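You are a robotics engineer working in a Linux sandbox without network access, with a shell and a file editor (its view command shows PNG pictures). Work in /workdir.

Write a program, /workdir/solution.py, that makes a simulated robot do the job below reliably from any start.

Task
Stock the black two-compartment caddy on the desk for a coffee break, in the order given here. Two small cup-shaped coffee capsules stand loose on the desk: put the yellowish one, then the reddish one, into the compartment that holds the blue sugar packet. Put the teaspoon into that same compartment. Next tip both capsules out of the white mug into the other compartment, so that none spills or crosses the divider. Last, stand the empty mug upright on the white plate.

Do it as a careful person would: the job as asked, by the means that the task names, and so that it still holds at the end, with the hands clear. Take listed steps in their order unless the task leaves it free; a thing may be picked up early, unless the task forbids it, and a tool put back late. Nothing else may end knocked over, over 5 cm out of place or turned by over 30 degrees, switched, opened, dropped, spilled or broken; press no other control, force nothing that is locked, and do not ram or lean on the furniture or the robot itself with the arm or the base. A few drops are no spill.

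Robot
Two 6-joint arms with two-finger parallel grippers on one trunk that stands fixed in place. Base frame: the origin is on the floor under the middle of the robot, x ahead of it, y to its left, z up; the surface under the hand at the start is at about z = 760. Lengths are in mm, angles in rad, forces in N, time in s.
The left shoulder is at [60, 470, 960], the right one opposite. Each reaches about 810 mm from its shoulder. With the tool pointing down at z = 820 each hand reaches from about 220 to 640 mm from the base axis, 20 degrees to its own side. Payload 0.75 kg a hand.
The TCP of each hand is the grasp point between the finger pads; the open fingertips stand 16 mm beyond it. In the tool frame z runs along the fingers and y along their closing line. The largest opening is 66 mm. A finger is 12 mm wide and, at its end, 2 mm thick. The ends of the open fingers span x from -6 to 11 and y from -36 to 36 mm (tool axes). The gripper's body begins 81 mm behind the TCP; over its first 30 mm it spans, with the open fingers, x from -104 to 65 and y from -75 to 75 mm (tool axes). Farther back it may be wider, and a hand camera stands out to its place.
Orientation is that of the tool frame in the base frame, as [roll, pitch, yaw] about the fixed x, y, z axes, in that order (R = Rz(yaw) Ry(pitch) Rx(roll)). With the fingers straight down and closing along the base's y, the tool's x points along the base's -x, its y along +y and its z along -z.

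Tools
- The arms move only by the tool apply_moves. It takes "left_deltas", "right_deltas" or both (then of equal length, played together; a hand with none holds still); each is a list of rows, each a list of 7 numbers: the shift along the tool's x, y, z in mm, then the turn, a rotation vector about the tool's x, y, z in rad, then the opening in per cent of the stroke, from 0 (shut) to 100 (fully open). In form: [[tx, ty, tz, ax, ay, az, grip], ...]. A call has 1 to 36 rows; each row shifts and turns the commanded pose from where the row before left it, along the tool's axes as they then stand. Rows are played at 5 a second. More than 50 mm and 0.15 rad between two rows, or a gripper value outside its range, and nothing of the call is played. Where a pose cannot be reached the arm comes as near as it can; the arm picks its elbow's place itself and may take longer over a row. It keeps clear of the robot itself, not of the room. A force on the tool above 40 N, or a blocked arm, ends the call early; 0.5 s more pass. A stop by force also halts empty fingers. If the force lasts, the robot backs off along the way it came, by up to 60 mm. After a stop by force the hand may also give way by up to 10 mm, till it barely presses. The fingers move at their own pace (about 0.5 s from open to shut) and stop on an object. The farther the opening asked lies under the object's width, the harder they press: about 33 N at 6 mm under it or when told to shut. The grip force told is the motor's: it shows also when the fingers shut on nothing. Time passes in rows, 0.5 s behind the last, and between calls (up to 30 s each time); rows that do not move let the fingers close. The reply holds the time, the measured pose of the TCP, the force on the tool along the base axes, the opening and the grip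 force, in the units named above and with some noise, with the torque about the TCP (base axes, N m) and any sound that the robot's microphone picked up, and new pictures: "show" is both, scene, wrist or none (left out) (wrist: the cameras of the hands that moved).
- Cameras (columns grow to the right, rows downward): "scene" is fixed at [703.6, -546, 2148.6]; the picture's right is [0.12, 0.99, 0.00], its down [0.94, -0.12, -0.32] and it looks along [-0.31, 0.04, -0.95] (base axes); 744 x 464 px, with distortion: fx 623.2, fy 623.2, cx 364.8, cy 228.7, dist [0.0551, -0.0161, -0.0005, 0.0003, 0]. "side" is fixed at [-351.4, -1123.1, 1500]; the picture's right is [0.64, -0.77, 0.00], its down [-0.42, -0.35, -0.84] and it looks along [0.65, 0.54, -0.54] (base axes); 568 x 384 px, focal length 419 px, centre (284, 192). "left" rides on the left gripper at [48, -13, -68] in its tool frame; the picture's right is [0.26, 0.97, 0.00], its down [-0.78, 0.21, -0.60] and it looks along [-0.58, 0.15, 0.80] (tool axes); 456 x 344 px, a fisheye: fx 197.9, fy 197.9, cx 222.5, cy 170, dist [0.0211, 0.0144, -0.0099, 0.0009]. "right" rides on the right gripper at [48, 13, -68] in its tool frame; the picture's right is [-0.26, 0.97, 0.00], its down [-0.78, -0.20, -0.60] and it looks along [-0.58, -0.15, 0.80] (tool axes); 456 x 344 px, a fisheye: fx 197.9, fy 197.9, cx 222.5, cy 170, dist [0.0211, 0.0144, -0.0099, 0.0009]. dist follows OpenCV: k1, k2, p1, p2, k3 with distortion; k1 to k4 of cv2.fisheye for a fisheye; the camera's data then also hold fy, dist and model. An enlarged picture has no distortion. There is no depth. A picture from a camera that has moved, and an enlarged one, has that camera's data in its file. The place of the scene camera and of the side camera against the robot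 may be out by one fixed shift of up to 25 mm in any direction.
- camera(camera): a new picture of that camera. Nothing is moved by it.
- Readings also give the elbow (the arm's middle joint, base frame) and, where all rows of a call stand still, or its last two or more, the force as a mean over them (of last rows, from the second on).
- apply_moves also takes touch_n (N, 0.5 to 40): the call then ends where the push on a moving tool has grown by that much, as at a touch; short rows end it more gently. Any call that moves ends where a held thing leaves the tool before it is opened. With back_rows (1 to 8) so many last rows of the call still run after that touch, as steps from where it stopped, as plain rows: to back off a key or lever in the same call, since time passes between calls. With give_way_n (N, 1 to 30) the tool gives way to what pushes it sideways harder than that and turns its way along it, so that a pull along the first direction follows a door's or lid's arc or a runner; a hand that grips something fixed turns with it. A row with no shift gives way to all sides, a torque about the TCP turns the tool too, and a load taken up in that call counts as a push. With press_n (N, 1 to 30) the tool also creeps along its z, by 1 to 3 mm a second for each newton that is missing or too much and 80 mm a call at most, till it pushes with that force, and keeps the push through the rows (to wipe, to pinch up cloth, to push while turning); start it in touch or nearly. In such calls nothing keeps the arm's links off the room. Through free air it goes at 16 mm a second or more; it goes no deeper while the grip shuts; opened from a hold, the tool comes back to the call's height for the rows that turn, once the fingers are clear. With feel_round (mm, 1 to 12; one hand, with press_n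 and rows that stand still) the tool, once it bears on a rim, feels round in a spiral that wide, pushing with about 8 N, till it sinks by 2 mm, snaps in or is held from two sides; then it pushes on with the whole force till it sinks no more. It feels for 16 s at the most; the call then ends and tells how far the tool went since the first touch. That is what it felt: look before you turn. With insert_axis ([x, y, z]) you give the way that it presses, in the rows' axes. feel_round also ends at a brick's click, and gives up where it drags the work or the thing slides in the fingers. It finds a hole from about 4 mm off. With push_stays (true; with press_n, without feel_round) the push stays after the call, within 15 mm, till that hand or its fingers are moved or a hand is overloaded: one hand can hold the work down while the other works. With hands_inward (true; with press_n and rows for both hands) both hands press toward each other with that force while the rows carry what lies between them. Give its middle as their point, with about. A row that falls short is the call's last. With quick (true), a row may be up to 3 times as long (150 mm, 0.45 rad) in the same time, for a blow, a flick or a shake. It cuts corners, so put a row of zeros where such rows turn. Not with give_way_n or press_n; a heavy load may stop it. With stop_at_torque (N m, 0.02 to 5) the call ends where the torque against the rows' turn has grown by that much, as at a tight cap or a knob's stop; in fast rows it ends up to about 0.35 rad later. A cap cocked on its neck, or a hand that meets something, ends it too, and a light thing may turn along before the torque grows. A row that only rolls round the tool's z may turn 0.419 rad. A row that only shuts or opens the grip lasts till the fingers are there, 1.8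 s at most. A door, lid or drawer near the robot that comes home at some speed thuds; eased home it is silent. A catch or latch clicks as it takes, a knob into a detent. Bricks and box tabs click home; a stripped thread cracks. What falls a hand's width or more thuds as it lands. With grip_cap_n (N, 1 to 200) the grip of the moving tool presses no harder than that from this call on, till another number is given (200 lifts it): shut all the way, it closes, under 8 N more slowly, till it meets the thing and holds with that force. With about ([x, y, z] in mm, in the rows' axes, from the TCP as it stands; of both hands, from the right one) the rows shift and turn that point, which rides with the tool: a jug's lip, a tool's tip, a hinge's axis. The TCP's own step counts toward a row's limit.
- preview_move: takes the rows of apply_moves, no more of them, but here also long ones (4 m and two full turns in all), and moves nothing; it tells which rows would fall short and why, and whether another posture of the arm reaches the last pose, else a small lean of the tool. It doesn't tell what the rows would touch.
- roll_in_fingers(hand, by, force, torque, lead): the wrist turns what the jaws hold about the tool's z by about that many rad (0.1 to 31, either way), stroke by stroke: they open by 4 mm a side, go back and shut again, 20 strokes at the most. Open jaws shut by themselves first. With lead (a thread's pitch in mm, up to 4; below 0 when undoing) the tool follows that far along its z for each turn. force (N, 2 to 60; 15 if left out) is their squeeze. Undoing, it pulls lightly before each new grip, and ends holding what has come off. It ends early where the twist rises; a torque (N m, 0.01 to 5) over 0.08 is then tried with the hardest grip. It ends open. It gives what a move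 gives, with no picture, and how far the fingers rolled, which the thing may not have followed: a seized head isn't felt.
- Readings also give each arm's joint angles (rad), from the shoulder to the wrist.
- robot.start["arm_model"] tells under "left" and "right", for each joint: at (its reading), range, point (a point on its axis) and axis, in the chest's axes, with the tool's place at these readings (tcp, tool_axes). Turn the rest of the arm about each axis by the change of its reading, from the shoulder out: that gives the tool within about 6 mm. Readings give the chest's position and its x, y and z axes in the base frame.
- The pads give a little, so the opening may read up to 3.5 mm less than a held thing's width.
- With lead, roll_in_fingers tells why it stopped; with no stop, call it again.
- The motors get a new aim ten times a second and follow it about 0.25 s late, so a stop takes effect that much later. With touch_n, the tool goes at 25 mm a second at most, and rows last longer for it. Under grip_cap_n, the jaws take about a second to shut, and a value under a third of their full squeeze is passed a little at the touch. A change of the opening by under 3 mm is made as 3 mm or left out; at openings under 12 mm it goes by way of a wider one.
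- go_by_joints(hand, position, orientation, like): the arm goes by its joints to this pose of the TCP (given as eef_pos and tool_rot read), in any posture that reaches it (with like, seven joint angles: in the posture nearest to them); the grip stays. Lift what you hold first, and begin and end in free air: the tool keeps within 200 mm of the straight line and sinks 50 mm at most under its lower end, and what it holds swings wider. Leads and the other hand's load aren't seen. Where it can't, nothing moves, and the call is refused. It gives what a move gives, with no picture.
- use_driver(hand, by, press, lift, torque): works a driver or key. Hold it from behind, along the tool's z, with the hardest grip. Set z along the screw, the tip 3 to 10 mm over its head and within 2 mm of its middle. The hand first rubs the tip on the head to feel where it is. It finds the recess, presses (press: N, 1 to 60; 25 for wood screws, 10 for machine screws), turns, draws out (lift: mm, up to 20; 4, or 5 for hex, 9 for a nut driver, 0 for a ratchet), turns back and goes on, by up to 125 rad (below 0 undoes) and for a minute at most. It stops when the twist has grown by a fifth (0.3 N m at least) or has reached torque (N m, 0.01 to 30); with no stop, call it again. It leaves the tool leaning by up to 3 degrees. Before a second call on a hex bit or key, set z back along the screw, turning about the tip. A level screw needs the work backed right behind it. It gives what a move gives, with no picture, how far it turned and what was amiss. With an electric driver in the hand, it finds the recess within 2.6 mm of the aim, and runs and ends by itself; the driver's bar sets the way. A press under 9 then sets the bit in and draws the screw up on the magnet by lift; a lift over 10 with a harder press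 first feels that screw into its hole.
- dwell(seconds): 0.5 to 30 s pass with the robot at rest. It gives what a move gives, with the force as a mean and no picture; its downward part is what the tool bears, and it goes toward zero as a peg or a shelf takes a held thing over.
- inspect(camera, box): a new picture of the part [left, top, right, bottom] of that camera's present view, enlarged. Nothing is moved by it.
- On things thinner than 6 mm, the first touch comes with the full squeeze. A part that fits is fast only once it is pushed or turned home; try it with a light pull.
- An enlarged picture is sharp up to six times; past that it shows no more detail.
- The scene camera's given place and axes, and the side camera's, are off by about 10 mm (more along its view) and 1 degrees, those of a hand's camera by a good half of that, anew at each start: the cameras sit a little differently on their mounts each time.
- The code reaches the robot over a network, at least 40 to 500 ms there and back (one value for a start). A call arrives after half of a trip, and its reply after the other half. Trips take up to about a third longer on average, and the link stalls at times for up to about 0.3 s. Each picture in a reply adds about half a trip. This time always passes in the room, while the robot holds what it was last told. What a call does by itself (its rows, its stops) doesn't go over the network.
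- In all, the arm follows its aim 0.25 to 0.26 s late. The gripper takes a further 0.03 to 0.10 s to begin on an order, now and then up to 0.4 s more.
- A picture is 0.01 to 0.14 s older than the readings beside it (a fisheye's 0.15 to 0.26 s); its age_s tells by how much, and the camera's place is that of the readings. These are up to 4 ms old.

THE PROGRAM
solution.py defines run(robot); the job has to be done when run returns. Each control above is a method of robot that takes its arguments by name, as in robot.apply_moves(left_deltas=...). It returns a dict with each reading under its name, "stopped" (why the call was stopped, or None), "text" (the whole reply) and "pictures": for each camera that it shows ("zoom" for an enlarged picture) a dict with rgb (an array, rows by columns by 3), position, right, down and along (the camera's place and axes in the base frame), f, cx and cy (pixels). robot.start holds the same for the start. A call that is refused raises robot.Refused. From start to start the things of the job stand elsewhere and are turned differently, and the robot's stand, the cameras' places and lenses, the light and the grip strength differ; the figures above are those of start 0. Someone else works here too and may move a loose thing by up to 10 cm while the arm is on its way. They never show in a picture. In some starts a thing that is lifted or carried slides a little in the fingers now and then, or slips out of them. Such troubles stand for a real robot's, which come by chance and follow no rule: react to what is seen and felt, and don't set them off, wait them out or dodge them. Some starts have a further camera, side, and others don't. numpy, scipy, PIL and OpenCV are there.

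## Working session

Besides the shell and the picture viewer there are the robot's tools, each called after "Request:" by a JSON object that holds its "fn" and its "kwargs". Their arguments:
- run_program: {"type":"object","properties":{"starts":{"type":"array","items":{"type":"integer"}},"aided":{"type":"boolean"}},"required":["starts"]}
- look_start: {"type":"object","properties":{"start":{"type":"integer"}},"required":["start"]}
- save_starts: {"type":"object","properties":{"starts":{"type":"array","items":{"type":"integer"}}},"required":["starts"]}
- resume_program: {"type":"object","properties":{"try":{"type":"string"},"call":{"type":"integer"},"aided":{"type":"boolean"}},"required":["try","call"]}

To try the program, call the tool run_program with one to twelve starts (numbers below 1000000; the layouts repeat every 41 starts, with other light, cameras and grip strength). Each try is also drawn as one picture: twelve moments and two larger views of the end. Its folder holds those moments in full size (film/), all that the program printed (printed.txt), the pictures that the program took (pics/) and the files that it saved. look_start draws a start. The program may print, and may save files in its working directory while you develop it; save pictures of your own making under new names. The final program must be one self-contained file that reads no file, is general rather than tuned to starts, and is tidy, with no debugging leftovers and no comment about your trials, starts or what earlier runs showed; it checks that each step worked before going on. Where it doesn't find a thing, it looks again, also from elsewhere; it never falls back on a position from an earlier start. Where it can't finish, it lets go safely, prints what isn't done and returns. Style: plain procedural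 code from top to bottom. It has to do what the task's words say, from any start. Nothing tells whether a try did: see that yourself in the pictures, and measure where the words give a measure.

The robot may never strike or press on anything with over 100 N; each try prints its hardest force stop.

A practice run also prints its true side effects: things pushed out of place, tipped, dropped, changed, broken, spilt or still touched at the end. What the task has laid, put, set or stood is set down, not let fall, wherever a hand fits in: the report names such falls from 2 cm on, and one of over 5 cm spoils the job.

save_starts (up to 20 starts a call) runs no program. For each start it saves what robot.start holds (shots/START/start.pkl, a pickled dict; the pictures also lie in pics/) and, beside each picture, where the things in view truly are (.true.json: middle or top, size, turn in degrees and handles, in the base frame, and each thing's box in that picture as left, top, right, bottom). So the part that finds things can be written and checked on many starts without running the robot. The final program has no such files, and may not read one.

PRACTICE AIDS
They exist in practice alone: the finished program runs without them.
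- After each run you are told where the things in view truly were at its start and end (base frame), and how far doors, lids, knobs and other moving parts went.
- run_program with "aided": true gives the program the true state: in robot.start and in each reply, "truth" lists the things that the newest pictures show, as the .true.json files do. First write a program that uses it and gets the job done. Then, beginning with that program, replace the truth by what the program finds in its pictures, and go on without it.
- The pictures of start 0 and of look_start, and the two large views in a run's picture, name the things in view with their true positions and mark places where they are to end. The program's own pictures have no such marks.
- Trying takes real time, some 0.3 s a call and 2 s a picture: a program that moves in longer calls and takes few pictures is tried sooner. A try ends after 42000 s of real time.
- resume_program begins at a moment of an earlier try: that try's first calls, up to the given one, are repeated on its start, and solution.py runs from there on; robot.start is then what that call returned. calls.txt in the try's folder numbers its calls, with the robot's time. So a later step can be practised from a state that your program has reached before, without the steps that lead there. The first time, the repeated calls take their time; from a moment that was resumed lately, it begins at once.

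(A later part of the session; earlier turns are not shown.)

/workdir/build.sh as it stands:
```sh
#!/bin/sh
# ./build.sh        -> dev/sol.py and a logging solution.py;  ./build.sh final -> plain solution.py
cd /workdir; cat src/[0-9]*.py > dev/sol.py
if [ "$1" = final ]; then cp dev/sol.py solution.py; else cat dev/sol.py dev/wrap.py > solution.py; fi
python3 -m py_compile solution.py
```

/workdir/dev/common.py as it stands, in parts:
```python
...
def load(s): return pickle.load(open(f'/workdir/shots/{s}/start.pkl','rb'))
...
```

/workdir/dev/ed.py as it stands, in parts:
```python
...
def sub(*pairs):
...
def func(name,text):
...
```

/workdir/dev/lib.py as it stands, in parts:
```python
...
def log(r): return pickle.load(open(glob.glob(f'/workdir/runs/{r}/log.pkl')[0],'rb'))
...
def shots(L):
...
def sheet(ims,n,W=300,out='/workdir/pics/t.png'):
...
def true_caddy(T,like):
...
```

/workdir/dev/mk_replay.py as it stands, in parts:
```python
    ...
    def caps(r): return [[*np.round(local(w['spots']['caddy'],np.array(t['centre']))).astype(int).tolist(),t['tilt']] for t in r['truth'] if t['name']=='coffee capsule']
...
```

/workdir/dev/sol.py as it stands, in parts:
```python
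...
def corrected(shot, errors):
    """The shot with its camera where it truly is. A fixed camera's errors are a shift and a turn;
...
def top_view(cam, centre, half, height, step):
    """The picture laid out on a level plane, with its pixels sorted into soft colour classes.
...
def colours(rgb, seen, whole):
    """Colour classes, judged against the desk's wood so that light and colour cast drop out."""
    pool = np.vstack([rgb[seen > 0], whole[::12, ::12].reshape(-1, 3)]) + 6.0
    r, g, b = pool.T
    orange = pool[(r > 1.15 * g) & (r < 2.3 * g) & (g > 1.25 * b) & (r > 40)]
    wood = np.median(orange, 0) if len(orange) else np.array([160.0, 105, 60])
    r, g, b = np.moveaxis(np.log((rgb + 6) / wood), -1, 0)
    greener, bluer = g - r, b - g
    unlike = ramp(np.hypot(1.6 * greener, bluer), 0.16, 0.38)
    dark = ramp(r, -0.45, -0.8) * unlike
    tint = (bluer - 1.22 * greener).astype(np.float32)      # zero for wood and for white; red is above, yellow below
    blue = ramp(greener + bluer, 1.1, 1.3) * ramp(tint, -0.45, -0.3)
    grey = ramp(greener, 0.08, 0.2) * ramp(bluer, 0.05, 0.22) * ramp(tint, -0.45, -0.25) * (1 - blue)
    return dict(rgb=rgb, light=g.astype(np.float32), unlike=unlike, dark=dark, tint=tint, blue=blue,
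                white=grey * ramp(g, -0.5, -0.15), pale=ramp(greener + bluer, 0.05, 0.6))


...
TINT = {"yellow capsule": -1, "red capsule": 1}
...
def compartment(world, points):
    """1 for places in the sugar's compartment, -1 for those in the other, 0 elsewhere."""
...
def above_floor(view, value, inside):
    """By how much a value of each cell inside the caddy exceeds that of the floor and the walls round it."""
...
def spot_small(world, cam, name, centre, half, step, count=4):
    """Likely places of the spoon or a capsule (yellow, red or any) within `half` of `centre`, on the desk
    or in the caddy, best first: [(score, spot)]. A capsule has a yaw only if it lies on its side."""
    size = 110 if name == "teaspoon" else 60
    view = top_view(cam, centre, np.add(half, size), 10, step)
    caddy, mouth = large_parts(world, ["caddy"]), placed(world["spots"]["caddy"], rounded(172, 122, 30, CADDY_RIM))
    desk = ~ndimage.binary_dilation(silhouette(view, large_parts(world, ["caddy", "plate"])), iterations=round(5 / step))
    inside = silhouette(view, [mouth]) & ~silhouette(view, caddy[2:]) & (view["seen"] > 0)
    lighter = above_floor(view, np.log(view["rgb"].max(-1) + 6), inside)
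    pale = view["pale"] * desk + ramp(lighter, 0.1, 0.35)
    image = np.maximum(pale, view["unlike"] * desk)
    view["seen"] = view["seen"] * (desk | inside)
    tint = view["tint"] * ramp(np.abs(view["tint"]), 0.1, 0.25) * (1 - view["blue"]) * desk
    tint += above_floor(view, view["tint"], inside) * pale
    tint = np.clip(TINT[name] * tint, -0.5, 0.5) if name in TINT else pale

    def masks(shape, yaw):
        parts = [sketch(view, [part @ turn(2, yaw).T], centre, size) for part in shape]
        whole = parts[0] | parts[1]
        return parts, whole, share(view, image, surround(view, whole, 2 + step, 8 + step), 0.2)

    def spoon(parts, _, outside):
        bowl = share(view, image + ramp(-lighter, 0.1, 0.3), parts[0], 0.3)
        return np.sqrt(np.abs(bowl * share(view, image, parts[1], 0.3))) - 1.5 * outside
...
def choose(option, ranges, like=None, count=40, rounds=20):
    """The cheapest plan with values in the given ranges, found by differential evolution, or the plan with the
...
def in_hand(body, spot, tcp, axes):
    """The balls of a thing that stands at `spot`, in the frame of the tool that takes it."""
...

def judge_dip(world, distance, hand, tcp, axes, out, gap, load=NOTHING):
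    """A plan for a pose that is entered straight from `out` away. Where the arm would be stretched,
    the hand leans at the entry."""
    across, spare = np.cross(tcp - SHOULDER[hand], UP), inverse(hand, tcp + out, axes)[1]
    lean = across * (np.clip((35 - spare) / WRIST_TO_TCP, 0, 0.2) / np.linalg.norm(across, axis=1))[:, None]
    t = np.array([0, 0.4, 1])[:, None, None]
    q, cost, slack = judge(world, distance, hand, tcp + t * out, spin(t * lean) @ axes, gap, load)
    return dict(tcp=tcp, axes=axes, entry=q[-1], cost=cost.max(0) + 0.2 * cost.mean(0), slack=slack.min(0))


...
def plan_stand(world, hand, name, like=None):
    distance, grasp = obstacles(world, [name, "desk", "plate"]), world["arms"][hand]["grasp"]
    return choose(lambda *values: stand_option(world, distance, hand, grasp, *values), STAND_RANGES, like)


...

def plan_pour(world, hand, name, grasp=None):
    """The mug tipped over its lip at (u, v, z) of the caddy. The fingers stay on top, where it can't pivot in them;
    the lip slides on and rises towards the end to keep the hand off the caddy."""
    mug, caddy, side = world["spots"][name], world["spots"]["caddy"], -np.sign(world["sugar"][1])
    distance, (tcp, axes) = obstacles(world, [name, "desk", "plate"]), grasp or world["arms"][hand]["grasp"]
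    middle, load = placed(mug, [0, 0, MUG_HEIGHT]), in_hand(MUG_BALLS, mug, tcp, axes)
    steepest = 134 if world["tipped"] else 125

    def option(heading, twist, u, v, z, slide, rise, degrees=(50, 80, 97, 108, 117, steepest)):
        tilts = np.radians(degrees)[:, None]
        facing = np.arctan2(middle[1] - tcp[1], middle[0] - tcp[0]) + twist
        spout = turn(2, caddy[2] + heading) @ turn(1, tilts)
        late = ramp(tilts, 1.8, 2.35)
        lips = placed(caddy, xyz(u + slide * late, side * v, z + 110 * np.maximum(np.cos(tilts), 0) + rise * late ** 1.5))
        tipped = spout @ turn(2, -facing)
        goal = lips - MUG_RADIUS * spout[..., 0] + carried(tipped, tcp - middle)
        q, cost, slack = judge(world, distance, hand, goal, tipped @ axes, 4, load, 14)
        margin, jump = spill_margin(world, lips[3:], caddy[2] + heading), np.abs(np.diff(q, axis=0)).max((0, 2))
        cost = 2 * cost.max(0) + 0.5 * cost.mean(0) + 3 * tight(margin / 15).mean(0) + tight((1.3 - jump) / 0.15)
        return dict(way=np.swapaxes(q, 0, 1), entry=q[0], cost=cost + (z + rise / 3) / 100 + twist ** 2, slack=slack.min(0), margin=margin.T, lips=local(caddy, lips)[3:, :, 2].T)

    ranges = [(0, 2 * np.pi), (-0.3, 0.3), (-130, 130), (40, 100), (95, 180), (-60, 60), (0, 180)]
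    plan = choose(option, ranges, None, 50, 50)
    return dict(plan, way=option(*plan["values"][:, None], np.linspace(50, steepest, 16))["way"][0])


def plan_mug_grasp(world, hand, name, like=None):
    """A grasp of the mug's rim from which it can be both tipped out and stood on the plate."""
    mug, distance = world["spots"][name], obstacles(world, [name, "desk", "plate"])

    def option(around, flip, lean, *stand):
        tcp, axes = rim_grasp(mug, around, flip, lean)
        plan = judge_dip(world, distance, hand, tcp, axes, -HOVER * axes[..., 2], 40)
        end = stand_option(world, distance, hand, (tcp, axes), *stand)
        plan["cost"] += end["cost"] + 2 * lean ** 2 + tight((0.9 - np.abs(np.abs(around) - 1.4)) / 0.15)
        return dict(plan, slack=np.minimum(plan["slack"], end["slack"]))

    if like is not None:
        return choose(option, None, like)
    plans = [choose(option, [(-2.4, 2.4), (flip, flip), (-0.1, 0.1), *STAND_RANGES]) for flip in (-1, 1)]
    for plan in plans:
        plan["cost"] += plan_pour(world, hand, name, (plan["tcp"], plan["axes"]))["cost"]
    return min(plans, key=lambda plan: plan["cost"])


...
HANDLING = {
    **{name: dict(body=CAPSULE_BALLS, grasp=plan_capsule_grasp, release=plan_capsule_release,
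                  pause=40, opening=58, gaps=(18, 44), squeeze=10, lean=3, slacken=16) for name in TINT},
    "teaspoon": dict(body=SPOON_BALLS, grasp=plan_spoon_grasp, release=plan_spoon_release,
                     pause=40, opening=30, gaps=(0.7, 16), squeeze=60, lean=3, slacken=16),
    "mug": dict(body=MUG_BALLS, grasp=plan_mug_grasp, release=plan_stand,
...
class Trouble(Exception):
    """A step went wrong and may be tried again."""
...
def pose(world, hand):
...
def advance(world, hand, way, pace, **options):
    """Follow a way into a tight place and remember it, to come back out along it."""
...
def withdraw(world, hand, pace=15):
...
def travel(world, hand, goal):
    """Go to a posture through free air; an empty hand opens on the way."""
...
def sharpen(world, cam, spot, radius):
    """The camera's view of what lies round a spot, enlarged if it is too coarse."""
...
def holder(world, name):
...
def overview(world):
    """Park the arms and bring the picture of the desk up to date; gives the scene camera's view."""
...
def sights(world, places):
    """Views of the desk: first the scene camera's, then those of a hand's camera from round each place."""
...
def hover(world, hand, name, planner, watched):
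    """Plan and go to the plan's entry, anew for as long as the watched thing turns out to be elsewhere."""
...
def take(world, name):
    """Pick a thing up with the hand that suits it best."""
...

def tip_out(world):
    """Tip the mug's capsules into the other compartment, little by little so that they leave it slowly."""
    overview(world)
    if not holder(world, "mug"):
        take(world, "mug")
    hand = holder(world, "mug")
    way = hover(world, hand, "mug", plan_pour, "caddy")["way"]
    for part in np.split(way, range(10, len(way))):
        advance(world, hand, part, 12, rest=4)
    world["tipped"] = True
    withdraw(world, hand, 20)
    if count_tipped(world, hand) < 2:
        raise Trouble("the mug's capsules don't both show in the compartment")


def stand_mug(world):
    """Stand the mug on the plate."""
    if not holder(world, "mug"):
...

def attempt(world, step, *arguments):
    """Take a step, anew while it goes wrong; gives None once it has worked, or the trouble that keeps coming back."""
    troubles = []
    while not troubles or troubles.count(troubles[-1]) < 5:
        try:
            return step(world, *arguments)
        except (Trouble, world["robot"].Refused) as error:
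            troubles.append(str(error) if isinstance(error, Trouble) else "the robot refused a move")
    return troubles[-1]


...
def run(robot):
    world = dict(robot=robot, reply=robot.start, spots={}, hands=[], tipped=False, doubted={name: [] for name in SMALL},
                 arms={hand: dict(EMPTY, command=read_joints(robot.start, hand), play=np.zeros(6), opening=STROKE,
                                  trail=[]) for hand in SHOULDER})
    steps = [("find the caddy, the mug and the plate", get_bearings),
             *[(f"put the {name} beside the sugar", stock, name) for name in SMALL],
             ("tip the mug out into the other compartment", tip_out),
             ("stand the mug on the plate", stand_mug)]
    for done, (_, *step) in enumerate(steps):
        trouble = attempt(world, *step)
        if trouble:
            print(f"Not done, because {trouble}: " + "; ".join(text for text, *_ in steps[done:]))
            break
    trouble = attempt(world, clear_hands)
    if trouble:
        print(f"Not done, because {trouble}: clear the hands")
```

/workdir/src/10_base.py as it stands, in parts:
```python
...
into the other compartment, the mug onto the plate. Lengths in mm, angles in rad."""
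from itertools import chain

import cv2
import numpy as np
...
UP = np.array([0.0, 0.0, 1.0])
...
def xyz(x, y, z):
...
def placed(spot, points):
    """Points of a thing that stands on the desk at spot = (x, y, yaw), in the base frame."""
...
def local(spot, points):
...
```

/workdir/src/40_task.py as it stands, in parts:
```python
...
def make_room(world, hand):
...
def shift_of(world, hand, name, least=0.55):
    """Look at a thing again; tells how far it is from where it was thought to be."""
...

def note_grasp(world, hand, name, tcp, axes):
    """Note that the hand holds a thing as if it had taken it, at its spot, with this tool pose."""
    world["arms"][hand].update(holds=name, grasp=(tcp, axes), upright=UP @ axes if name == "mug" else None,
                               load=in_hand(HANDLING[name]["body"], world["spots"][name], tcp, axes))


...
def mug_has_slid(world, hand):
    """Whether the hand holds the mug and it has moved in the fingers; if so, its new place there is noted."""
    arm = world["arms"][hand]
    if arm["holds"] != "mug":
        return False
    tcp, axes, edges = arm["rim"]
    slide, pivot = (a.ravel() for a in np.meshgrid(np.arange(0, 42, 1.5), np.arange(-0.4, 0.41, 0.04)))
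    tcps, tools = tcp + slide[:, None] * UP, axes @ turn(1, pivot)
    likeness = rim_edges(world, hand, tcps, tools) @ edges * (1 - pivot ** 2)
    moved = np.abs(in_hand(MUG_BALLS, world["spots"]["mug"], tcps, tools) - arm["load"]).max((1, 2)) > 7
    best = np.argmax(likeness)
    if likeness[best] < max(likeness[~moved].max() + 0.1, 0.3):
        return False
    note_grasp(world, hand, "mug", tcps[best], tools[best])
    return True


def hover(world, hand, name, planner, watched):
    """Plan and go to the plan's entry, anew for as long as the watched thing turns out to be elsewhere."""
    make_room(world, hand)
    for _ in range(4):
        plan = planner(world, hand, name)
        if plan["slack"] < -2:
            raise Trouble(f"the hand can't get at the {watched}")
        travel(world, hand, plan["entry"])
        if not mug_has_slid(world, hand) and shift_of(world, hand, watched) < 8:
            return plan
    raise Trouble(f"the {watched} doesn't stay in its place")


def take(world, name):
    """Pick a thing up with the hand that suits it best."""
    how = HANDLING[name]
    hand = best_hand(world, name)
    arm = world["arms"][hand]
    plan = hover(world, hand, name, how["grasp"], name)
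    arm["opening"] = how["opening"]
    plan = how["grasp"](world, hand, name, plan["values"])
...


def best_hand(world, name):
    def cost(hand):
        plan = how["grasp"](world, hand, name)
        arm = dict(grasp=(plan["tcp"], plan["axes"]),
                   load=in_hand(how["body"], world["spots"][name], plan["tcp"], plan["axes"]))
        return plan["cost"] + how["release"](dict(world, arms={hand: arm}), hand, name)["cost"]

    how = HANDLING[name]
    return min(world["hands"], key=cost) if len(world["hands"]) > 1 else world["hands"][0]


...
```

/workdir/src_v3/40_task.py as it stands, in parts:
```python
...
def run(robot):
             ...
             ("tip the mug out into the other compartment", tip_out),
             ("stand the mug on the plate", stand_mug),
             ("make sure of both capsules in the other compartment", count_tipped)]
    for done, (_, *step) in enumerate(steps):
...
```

```bash
cd /workdir/dev && grep -E "^(10[7-9]|11[0-9]) " ../runs/028_start65/log.txt | cut -c1-90;  grep -E "^(10[0-9]|11[0-4]) .* r t" ../runs/028_start115/log.txt | cut -c1-90; cat > h5.py <<'E'
from lib import *
ims=[]
for r in ('028_start100','028_start115','028_start65','028_start92','028_start125'):
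    L=log(r);sh=shots(L);n0=[c['n'] for c in L['calls'] if c['st']==['tip_out']][-1]
    ns=[n for n in sh if n>n0 and (sh[n][0]['source']=='right' or L['calls'][n-1]['k']=='inspect')][:3]
    for n in ns:
        im=(255*(sh[n][0]['rgb']/255.)**.7).astype(np.uint8);h=min(im.shape[:2]);im=cv2.resize(im,(400,340))
        cv2.putText(im,r[9:]+':%d'%n,(5,20),0,.6,(255,255,0),2);ims.append(im)
sheet([ims[3*j+i] for i in range(3) for j in range(5)],5,310)
E
python3 h5.py
```

```text
107 withdraw<tip_out r t257 rows20 at[-10, -67, 219] gap3.8/34N F[1, -1, -13]
108 <genexpr><count_tipped
109 sharpen<count_tipped
110 <genexpr><count_tipped
111 sharpen<count_tipped
112 travel<park r t267 rows22 at[-365, -219, 382] gap3.8/33N F[1, -11, 7]
113 survey<overview
114 sharpen<count_tipped
115 stand_mug
116 travel<hover r t276 rows23 at[24, -294, 143] gap3.4/33N F[-14, 12, -3]
117 rim_edges<mug_has_slid
118 travel<hover r t285 rows36 at[-15, -284, 187] gap3.4/33N F[-10, 10, -3]
119 travel<hover r t287 rows7 at[-4, -282, 152] gap3.4/34N F[3, -4, 4]
100 withdraw<tip_out r t235 rows18 at[177, -26, 288] gap3.8/33N F[-17, 7, -7]
105 travel<park r t244 rows27 at[-343, -238, 380] gap3.8/33N F[1, -14, 7]
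108 travel<sights r t250 rows16 at[-173, -83, 293] gap3.4/33N F[-1, -1, 2]
111 travel<sights r t257 rows22 at[-116, -109, 269] gap3.4/33N F[-2, 1, 5]
114 travel<sights r t262 rows11 at[-103, -105, 285] gap3.4/33N F[1, -2, 2]
```

View /workdir/pics/t.png

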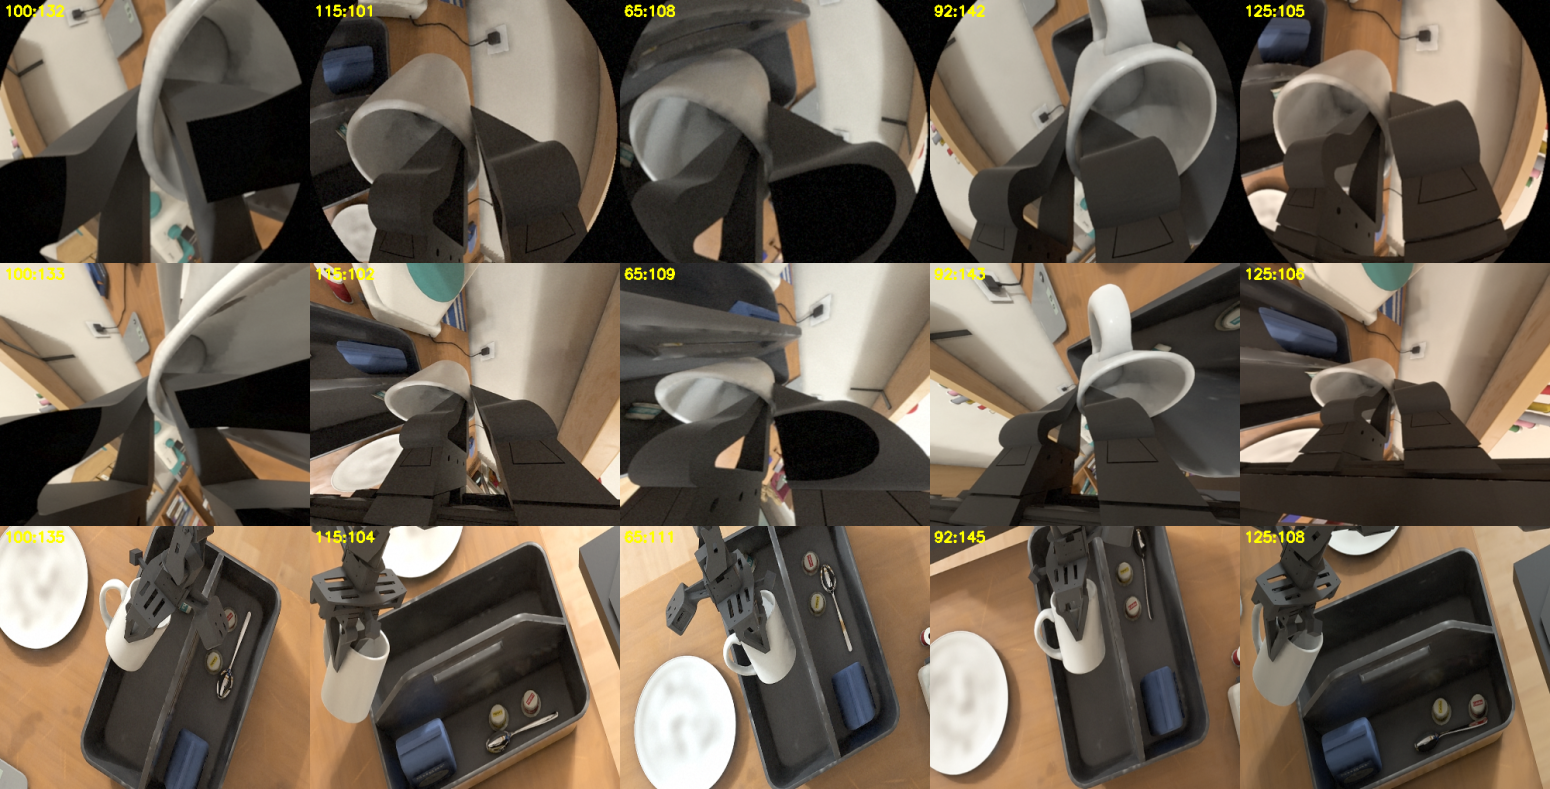

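```bash
cd /workdir/dev; cat > mk_count.py <<'E'
from lib import *
D=[]
for f in sorted(glob.glob('../runs/%s*/log.txt'%sys.argv[1])):
    r=f.split('/')[2];L=log(r);sh=shots(L);tc=None;caps=[];V=[]
    ns=[c['n'] for c in L['calls'] if 'tip_out' in c['st']]
    if not ns: continue
    for c in L['calls']:
        st=c['state']
        if 'caddy' in st.get('spots',{}):
            t=true_caddy(c['reply'].get('truth',[]),st['spots']['caddy']);tc=tc if t is None else t
        if c['n']>ns[-1] and c['n'] in sh and not S.holder(st,'mug') and c['st'][0] in('sharpen','sights'):
            s,st=sh[c['n']];V.append(dict(id=r[1:3]+'_'+r[9:]+':%d'%c['n'],cam=S.corrected(s,st['errors']),w={k:st[k] for k in('spots','sugar')}))
            for t in c['reply'].get('truth',[]):
                if t['name']=='coffee capsule':
                    p=S.local(tc,np.array(t['centre']))
                    if p[1]<0 and all(np.linalg.norm(p-q)>10 for q in caps): caps.append(p)
    D+=[dict(v,caps=caps) for v in V]
pickle.dump(D,open('/tmp/count.pkl','wb'));print(len(D))
E
python3 mk_count.py 0[12][4-7]; cat > t_count.py <<'E'
from lib import *
o=[];ims=[]
for d in pickle.load(open('/tmp/count.pkl','rb')):
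    w=d['w'];c=w['spots']['caddy'];m=S.placed(c,[0,-60,0]);T=[];F=[0]
    for sc,p in S.spot_small(w,d['cam'],sys.argv[1],m,170,1.5,8):
        if S.compartment(w,p)==-1: (T if any(np.linalg.norm(S.local(c,p)[:2]-k[:2])<17 for k in d['caps']) else F).append(int(sc*100))
    o.append('%s%s%s%d'%(d['id'],d['cam']['source'][0],T,max(F)))
    for k in d['caps']:
        v=S.top_view(d['cam'],S.placed(c,k),35,10,.5)
        if v['seen'].mean()>.5 and len(T): ims.append(255*(v['rgb']/255)**.7)
print(' '.join(o).replace(', ',','));sheet(ims[:48],12,110)
E
python3 t_count.py capsule
```

```text
164
14_44:123s[68,56]0 14_55:136s[77,33]0 14_57:122s[76]0 14_57:124r[81,38]0 14_57:125r[74,40]0 14_57:127r[87,34]34 14_57:128r[87,36]45 14_57:130r[85,41]37 14_57:131r[83,35]34 14_57:133r[88,21]0 14_57:134r[80,16]0 14_57:137r[81,35]30 14_57:138r[76,32]0 14_57:141r[]0 14_57:142r[]0 14_57:145s[76]0 14_57:147r[86]0 14_57:148r[79,37]0 14_57:150r[86]17 14_57:151r[82,27]18 14_57:154r[82]0 14_57:155r[84,37]0 14_57:157r[80]30 14_57:158r[80]28 14_57:161r[79,34]18 14_57:162r[78,32]16 14_57:164r[]0 14_57:165r[34]0 14_57:168s[77]0 14_57:170r[83]0 14_57:171r[81,35]0 14_57:173r[83]0 14_57:174r[80]0 14_57:176r[]0 14_57:177r[]0 14_57:179r[]51 14_57:180r[]55 14_61:114s[69,52]0 14_72:105s[73,34]0 14_73:115s[78,66]0 15_58:121s[48,36]0 15_58:123r[71,51]0 15_58:124r[58,40]0 15_58:127r[74,67]22 15_58:128r[59,57]23 15_65:120s[99]0 15_65:122r[]31 15_65:123r[]28 15_65:125r[60]0 15_65:126r[80,48]0 15_65:129r[65,50]18 15_65:130r[79,50]26 15_65:132r[77,24]0 15_65:133r[79]0 15_65:136r[84]0 15_65:137r[89]0 15_65:139r[77]0 15_65:140r[95]19 15_65:143s[99]0 15_65:145r[]0 15_65:146r[]39 15_65:148r[60]35 15_65:149r[79,50]0 15_65:152r[65]21 15_65:153r[78,38]23 15_65:155r[84]0 15_65:156r[93]0 15_65:159r[84]0 15_65:160r[89]0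 15_65:163r[79,19]0 15_65:164r[91,20]0 15_65:167s[99]0 15_65:169r[]0 15_65:170r[]0 15_65:172r[64,49]0 15_65:173r[80,51]0 15_65:176r[68]22 15_65:177r[78,38]23 15_65:179r[84,23]0 15_65:180r[86]24 15_65:183r[84]0 15_65:184r[94]24 15_65:186r[80,21]0 15_65:187r[81,22]0 15_65:190s[99]0 15_65:192r[]0 15_65:193r[]0 15_65:195r[72]0 15_65:196r[78,48]0 15_65:199r[64]30 15_65:200r[76,40]30 15_65:202r[83]24 15_65:203r[91]0 15_65:206r[85]0 15_65:207r[90]0 15_65:209r[84]0 15_65:210r[94]0 15_65:213s[99]0 15_65:215r[]0 15_65:216r[]0 15_65:218r[63]0 15_65:219r[80,49]0 15_65:222r[66,48]28 15_65:223r[78,50]32 15_65:225r[84,24]0 15_65:226r[82,26]0 15_65:229r[84]23 15_65:230r[94]0 15_65:232r[84]20 15_65:233r[95]19 15_65:236s[99]0 15_65:238r[]0 15_65:239r[]0 15_65:242r[66,47]0 15_65:243r[80,45]0 15_65:246r[65,40]38 15_65:247r[78,50]28 15_65:249r[84]22 15_65:250r[92]23 15_65:253r[87]0 15_65:254r[90]0 15_65:256r[74]0 15_65:257r[91]0 15_65:260s[99]0 15_65:262r[]35 15_65:263r[]24 15_65:266r[68,50]0 15_65:267r[82,46]0 15_65:270r[67]0 15_65:271r[80]0 15_65:273r[80]0 15_65:274r[92]0 15_65:277r[88]0 15_65:278r[90]0 15_65:280r[79,23]0 15_65:281r[82,22]0 15_65:284s[99]0 15_65:286r[]40 15_65:287r[]39 15_65:289r[60,34]0 15_65:290r[66,42]0 15_65:293r[53]65 15_65:294r[79,53]29 15_65:296r[76]0 15_65:297r[91]0 15_65:300r[85]0 15_65:301r[94]0 15_65:303r[79]0 15_65:304r[94]0 17_115:119s[]57 17_115:121r[]0 17_115:122r[29]0 17_115:124r[86,66]48 17_115:125r[81,68]47 17_117:114s[47,38]0 17_84:109s[66,66]0 17_86:106s[75,62]0 17_90:135s[70]0 17_90:137r[86]26 17_90:138r[84]0 17_90:140r[87]0 17_90:141r[78]42 17_92:139s[61,49]0 26_90:45s[85,69]0
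```

View /workdir/pics/t.png

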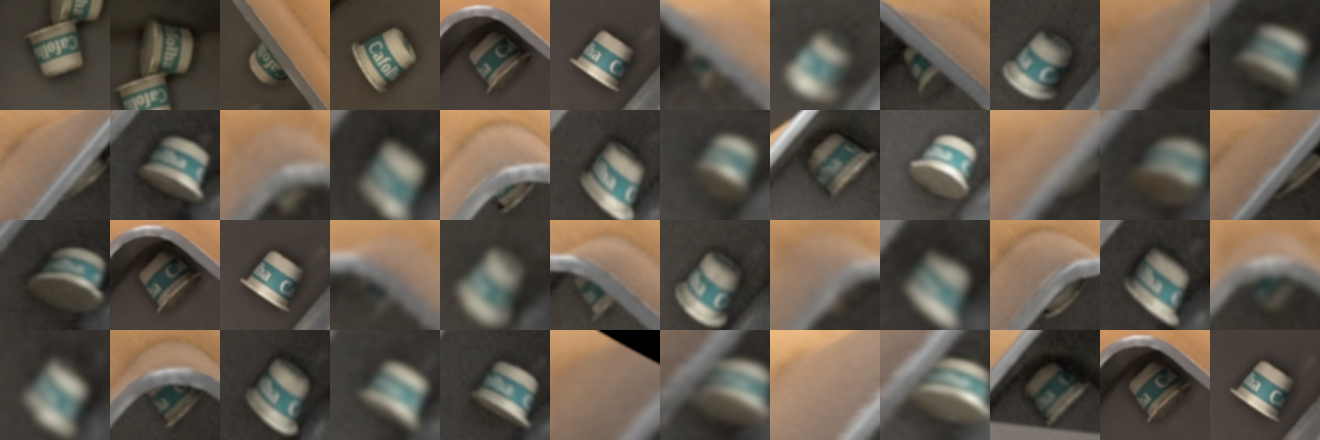

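```bash
cd /workdir/dev && python3 - <<'E'
from ed import *
sub(("    tint = np.clip(TINT[name] * tint, -0.5, 0.5) if name in TINT else pale\n",
     '    tint = np.clip(TINT[name] * tint if name in TINT else above_floor(view, view["greener"], inside) - 0.06, -0.5, 0.5)\n'),
    ("dark=dark, tint=tint, blue=blue,","dark=dark, tint=tint, blue=blue, greener=greener,"),
    ("(yellow, red or any)","(yellow, red or, in the caddy, teal)"),
    ("from itertools import chain\n\n",""))
func('count_tipped','')
func('tip_out','''
def tip_out(world):
    """Tip the mug's capsules into the other compartment, little by little so that they leave it slowly.
    If none is heard to land, it is done once more, and steeper."""
    overview(world)
    if not holder(world, "mug"):
        take(world, "mug")
    hand, again, heard = holder(world, "mug"), world["tipped"], ""
    way = hover(world, hand, "mug", plan_pour, "caddy")["way"]
    for part in np.split(way, range(10, len(way))):
        advance(world, hand, part, 12, rest=4)
        heard += world["reply"]["text"]
    world["tipped"] = True
    withdraw(world, hand, 20)
    if not (again or "thud" in heard + world["reply"]["text"]):
        raise Trouble("no capsule was heard to leave the mug")
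''')
sub(('def attempt(','''def both_tipped(world):
    """Whether both of the mug's capsules show in the compartment without sugar."""
    side, seen = -np.sign(world["sugar"][1]), []
    middle, *ends = placed(world["spots"]["caddy"], xyz([0, -100, 100], 60 * side, 0))
    for cam, _, _ in sights(world, ends):
        for score, spot in spot_small(world, sharpen(world, cam, middle, 190), "teal capsule", middle, 170, 1.5):
            new = all(np.linalg.norm(spot[:2] - old) > 25 for old in seen)
            if score > 0.3 and compartment(world, spot) == -1 and new:
                seen.append(spot[:2])
        if len(seen) >= 2:
            return True
    return False


def check_tipped(world):
    """With the hand free to look, count the mug's capsules. One that is missing may have stuck in the mug,
    which is then tipped and stood once more."""
    if not (both_tipped(world) or not (attempt(world, tip_out) or attempt(world, stand_mug)) and both_tipped(world)):
        return "only one of the mug's capsules, or none, shows in the compartment"
    return None


def attempt('''),
('''             ("stand the mug on the plate", stand_mug)]''','''             ("stand the mug on the plate", stand_mug),
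             ("have both of the mug's capsules in the other compartment", check_tipped)]'''))
E
../build.sh; python3 - <<'E'
import pickle,collections
D=pickle.load(open('/tmp/count.pkl','rb'));n=collections.Counter();K=[]
for d in D:
    k=d['id'].split(':')[0]
    if 'model' in d['cam'] and d['cam']['model']=='fisheye': continue
    n[k]+=1
    if n[k]<=7 or d['id'] in('14_57:180','15_65:294'): K.append(d)
pickle.dump(K,open('/tmp/count.pkl','wb'))
E
python3 t_count.py "teal capsule" | sed 's/1[4-7]_//g'
```

```text
44:123s[67,47]0 55:136s[77,23]0 57:122s[76,22]0 57:125r[68,28]0 57:128r[87,2]0 57:131r[76,0]17 57:134r[80,15,0,0]2 57:138r[76,3]0 57:142r[7]0 57:180r[]15 61:114s[69,52]0 72:105s[70,32]1 73:115s[78,66]0 58:121s[48,36]0 58:124r[57,40]0 58:128r[59,57]0 65:120s[]0 65:123r[]0 65:126r[7]0 65:130r[9]0 65:133r[]0 65:137r[]0 65:140r[]0 65:294r[12]0 115:119s[44,23]6 115:122r[0]0 115:125r[81,57]0 117:114s[46,38]0 84:109s[66,66]0 86:106s[72,62]1 90:135s[70]0 90:138r[79]5 90:141r[78]0 92:139s[59,49]0 26_90:45s[85,64]0
```

```bash
cd /workdir/dev && python3 - <<'E'
from ed import *
sub(('    tint = np.clip(TINT[name] * tint if name in TINT else above_floor(view, view["greener"], inside) - 0.06, -0.5, 0.5)\n',
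'''    teal = np.maximum(above_floor(view, view["greener"], inside) - 0.06, 0.025 * pale)      # a lid shows no colour
    tint = np.clip(TINT[name] * tint if name in TINT else teal, -0.5, 0.5)
'''))
func('check_tipped','''
def check_tipped(world):
    """With the hand free to look, count the mug's capsules; gives None or what is amiss.
    One that is missing may have stuck in the mug, which is then tipped and stood once more."""
    if both_tipped(world):
        return None
    trouble = attempt(world, tip_out) or attempt(world, stand_mug)
    return trouble or (None if both_tipped(world) else "the mug's capsules don't both show in the caddy")
''')
E
../build.sh; python3 t_count.py "teal capsule" | sed 's/1[4-7]_//g'; sed -n '/^40 /,/^64 /p' ../runs/028_start100/log.txt | grep -v -E "sharpen|mug_has|shift_of<" | cut -c1-110
```

```text
44:123s[67,47]0 55:136s[77,25]0 57:122s[76,22]0 57:125r[72,32]0 57:128r[87]12 57:131r[76]17 57:134r[80,15]2 57:138r[76,3,3]0 57:142r[7]0 57:180r[]23 61:114s[69,52]0 72:105s[70,33]0 73:115s[78,66]0 58:121s[48,36]0 58:124r[57,40]0 58:128r[59,57]3 65:120s[55]0 65:123r[]2 65:126r[46]13 65:130r[47]19 65:133r[43,2]0 65:137r[49]0 65:140r[53]0 65:294r[52]18 115:119s[44]32 115:122r[]0 115:125r[81,58]18 117:114s[46,38]0 84:109s[66,66]0 86:106s[73,62]0 90:135s[70]0 90:138r[84]14 90:141r[78]9 92:139s[59,49]0 26_90:45s[85,64]0
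40 survey<overview
    find_large ('scene', 'caddy', True, 0.99, [0, 0], -52)
    find_large ('scene', 'plate', True, 1.0, [0, -319], 1)
    find_large ('scene', 'mug', True, 0.9, [-141, -221], 128)
    spot_small red s 2.5 [(0.97, -3, 322), (0.75, 88, 232), (0.51, 429, -573)]
    spot_small red s 1.0 [(0.98, -2, 327)]
    spot_small red s 1.0 [(0.65, 92, 233)]
    plan_capsule_grasp cost 0.66 slack 19 [-3, 324, 24] [ 0.08 -0.55  0.03]
43 travel<hover r t97 rows27 at[-25, 299, 85] gap65.5/0N F[3, 0, 6]
    spot_small red r 2.5 [(0.95, -13, 329)]
    spot_small red r 1.0 [(1.0, -13, 328)]
    plan_capsule_grasp cost 0.70 slack 18 [-13, 325, 24] [ 0.06 -0.53  0.12]
45 travel<hover r t101 rows10 at[-28, 292, 83] gap65.5/0N F[3, 0, 6]
    spot_small red r 2.5 []
    spot_small red r 2.5 []
    TROUBLE the red capsule is no longer where it was
47 travel<park r t109 rows28 at[-313, -392, 378] gap65.5/0N F[5, 8, -8]
48 survey<overview
    find_large ('scene', 'caddy', True, 0.99, [0, 0], -52)
    find_large ('scene', 'plate', True, 1.0, [0, -319], 1)
    find_large ('scene', 'mug', True, 0.91, [-141, -221], 128)
    spot_small red s 2.5 [(0.96, -42, 260), (0.74, 88, 232), (0.51, 430, -571)]
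    spot_small red s 1.0 [(0.95, -41, 261)]
    spot_small red s 1.0 [(0.65, 92, 233)]
    plan_capsule_grasp cost 0.28 slack 31 [-45, 262, 24] [ 1.64  0.09 -0.14]
51 travel<hover r t120 rows32 at[-62, 264, 94] gap65.5/0N F[-17, 0, 2]
    spot_small red r 2.5 [(0.96, -51, 256)]
    spot_small red r 1.0 [(1.0, -51, 256)]
    plan_capsule_grasp cost 0.23 slack 33 [-49, 253, 24] [-1.52  0.    0.13]
53 travel<hover r t128 rows27 at[-54, 248, 96] gap65.5/0N F[-22, 2, 2]
    spot_small red r 2.5 [(0.98, -42, 262)]
    spot_small red r 1.0 [(0.98, -42, 262)]
    plan_capsule_grasp cost 0.29 slack 28 [-47, 263, 23] [ 1.66  0.15 -0.14]
55 travel<hover r t135 rows26 at[-60, 261, 92] gap65.5/0N F[4, 0, 6]
    spot_small red r 2.5 [(0.96, -51, 256)]
    spot_small red r 1.0 [(1.0, -51, 256)]
    plan_capsule_grasp cost 0.23 slack 33 [-49, 253, 24] [-1.56 -0.03  0.13]
57 travel<hover r t142 rows27 at[-57, 246, 93] gap65.5/0N F[-20, 1, 2]
    spot_small red r 2.5 [(0.98, -42, 262)]
    spot_small red r 1.0 [(0.98, -42, 262)]
    TROUBLE the red capsule doesn't stay in its place
59 travel<park r t149 rows25 at[-311, -393, 378] gap65.5/0N F[5, 8, -7]
60 survey<overview
    find_large ('scene', 'caddy', True, 1.0, [0, 0], -52)
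    find_large ('scene', 'plate', True, 1.0, [0, -319], 1)
    find_large ('scene', 'mug', True, 0.9, [-141, -221], 128)
    spot_small red s 2.5 [(0.96, -42, 260), (0.74, 88, 232), (0.5, 427, -571)]
    spot_small red s 1.0 [(0.95, -41, 261)]
    spot_small red s 1.0 [(0.65, 92, 233)]
    plan_capsule_grasp cost 0.28 slack 31 [-45, 262, 24] [ 1.65  0.1  -0.15]
63 travel<hover r t160 rows31 at[-58, 265, 100] gap65.5/0N F[-23, 1, 1]
```

```bash
cd /workdir/dev && python3 - <<'E'
from ed import *
sub(("if score > 0.3 and compartment","if score > 0.35 and compartment"),
    ("def plan_pour(world, hand, name, grasp=None):","def plan_pour(world, hand, name, like=None):"),
    ('"plate"]), grasp or world["arms"][hand]["grasp"]','"plate"]), world["arms"][hand]["grasp"]'),
    ("plan = choose(option, ranges, None, 50, 50)","plan = choose(option, ranges, like, 50, 50)"),
    ('''        plan["cost"] += plan_pour(world, hand, name, (plan["tcp"], plan["axes"]))["cost"]''',
     '''        plan["cost"] += plan_pour(dict(world, arms={hand: holding(world, name, plan["tcp"], plan["axes"])}),
                                  hand, name)["cost"]'''),
    ('''def judge_dip(''','''def holding(world, name, tcp, axes):
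    """The state of an arm that holds a thing as if it had taken it, at its spot, with this tool pose."""
    return dict(holds=name, grasp=(tcp, axes), upright=UP @ axes if name == "mug" else None,
                load=in_hand(HANDLING[name]["body"], world["spots"][name], tcp, axes))


def judge_dip('''),
    ('note_grasp(world, hand, "mug", tcps[best], tools[best])','arm.update(holding(world, "mug", tcps[best], tools[best]))'),
    ('''    note_grasp(world, hand, name, tcp, axes)
    arm["entry"] = plan["entry"]''','''    arm.update(holding(world, name, tcp, axes), entry=plan["entry"])'''),
    (", slack=slack.min(0), margin=margin.T, lips=local(caddy, lips)[3:, :, 2].T)",",\n                    slack=slack.min(0))"))
func('note_grasp','')
func('best_hand','''
def best_hand(world, name):
    def cost(hand):
        plan = HANDLING[name]["grasp"](world, hand, name)
        arms = {hand: holding(world, name, plan["tcp"], plan["axes"])}
        return plan["cost"] + HANDLING[name]["release"](dict(world, arms=arms), hand, name)["cost"]

    return min(world["hands"], key=cost) if len(world["hands"]) > 1 else world["hands"][0]
''')
func('hover','''
def hover(world, hand, name, planner, watched):
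    """Plan and go to the plan's entry, anew for as long as the watched thing turns out to be elsewhere."""
    make_room(world, hand)
    like = None
    for _ in range(4):
        plan = planner(world, hand, name, like)
        if plan["slack"] < -2:
            raise Trouble(f"the hand can't get at the {watched}")
        travel(world, hand, plan["entry"])
        shift = np.inf if mug_has_slid(world, hand) else shift_of(world, hand, watched)
        if shift < 8:
            return plan
        like = plan["values"] if shift < 20 else None
    raise Trouble(f"the {watched} doesn't stay in its place")
''')
E
grep -n -B3 -A2 "def rim_edges" ../src/40_task.py; cd .. && ./build.sh
```

```text
152-# ---------------------------------------------------------------- taking and setting dow
153-
154-
155:def rim_edges(world, hand, tcps, tools):
156-    """The edges that the hand's camera sees along the held mug's rim, for each of the given grasps."""
157-    cam, band = dict(look(world, hand), held=[]), balls([ring(r, MUG_HEIGHT, 40) for r in np.arange(29, 48, 1.5)])
```

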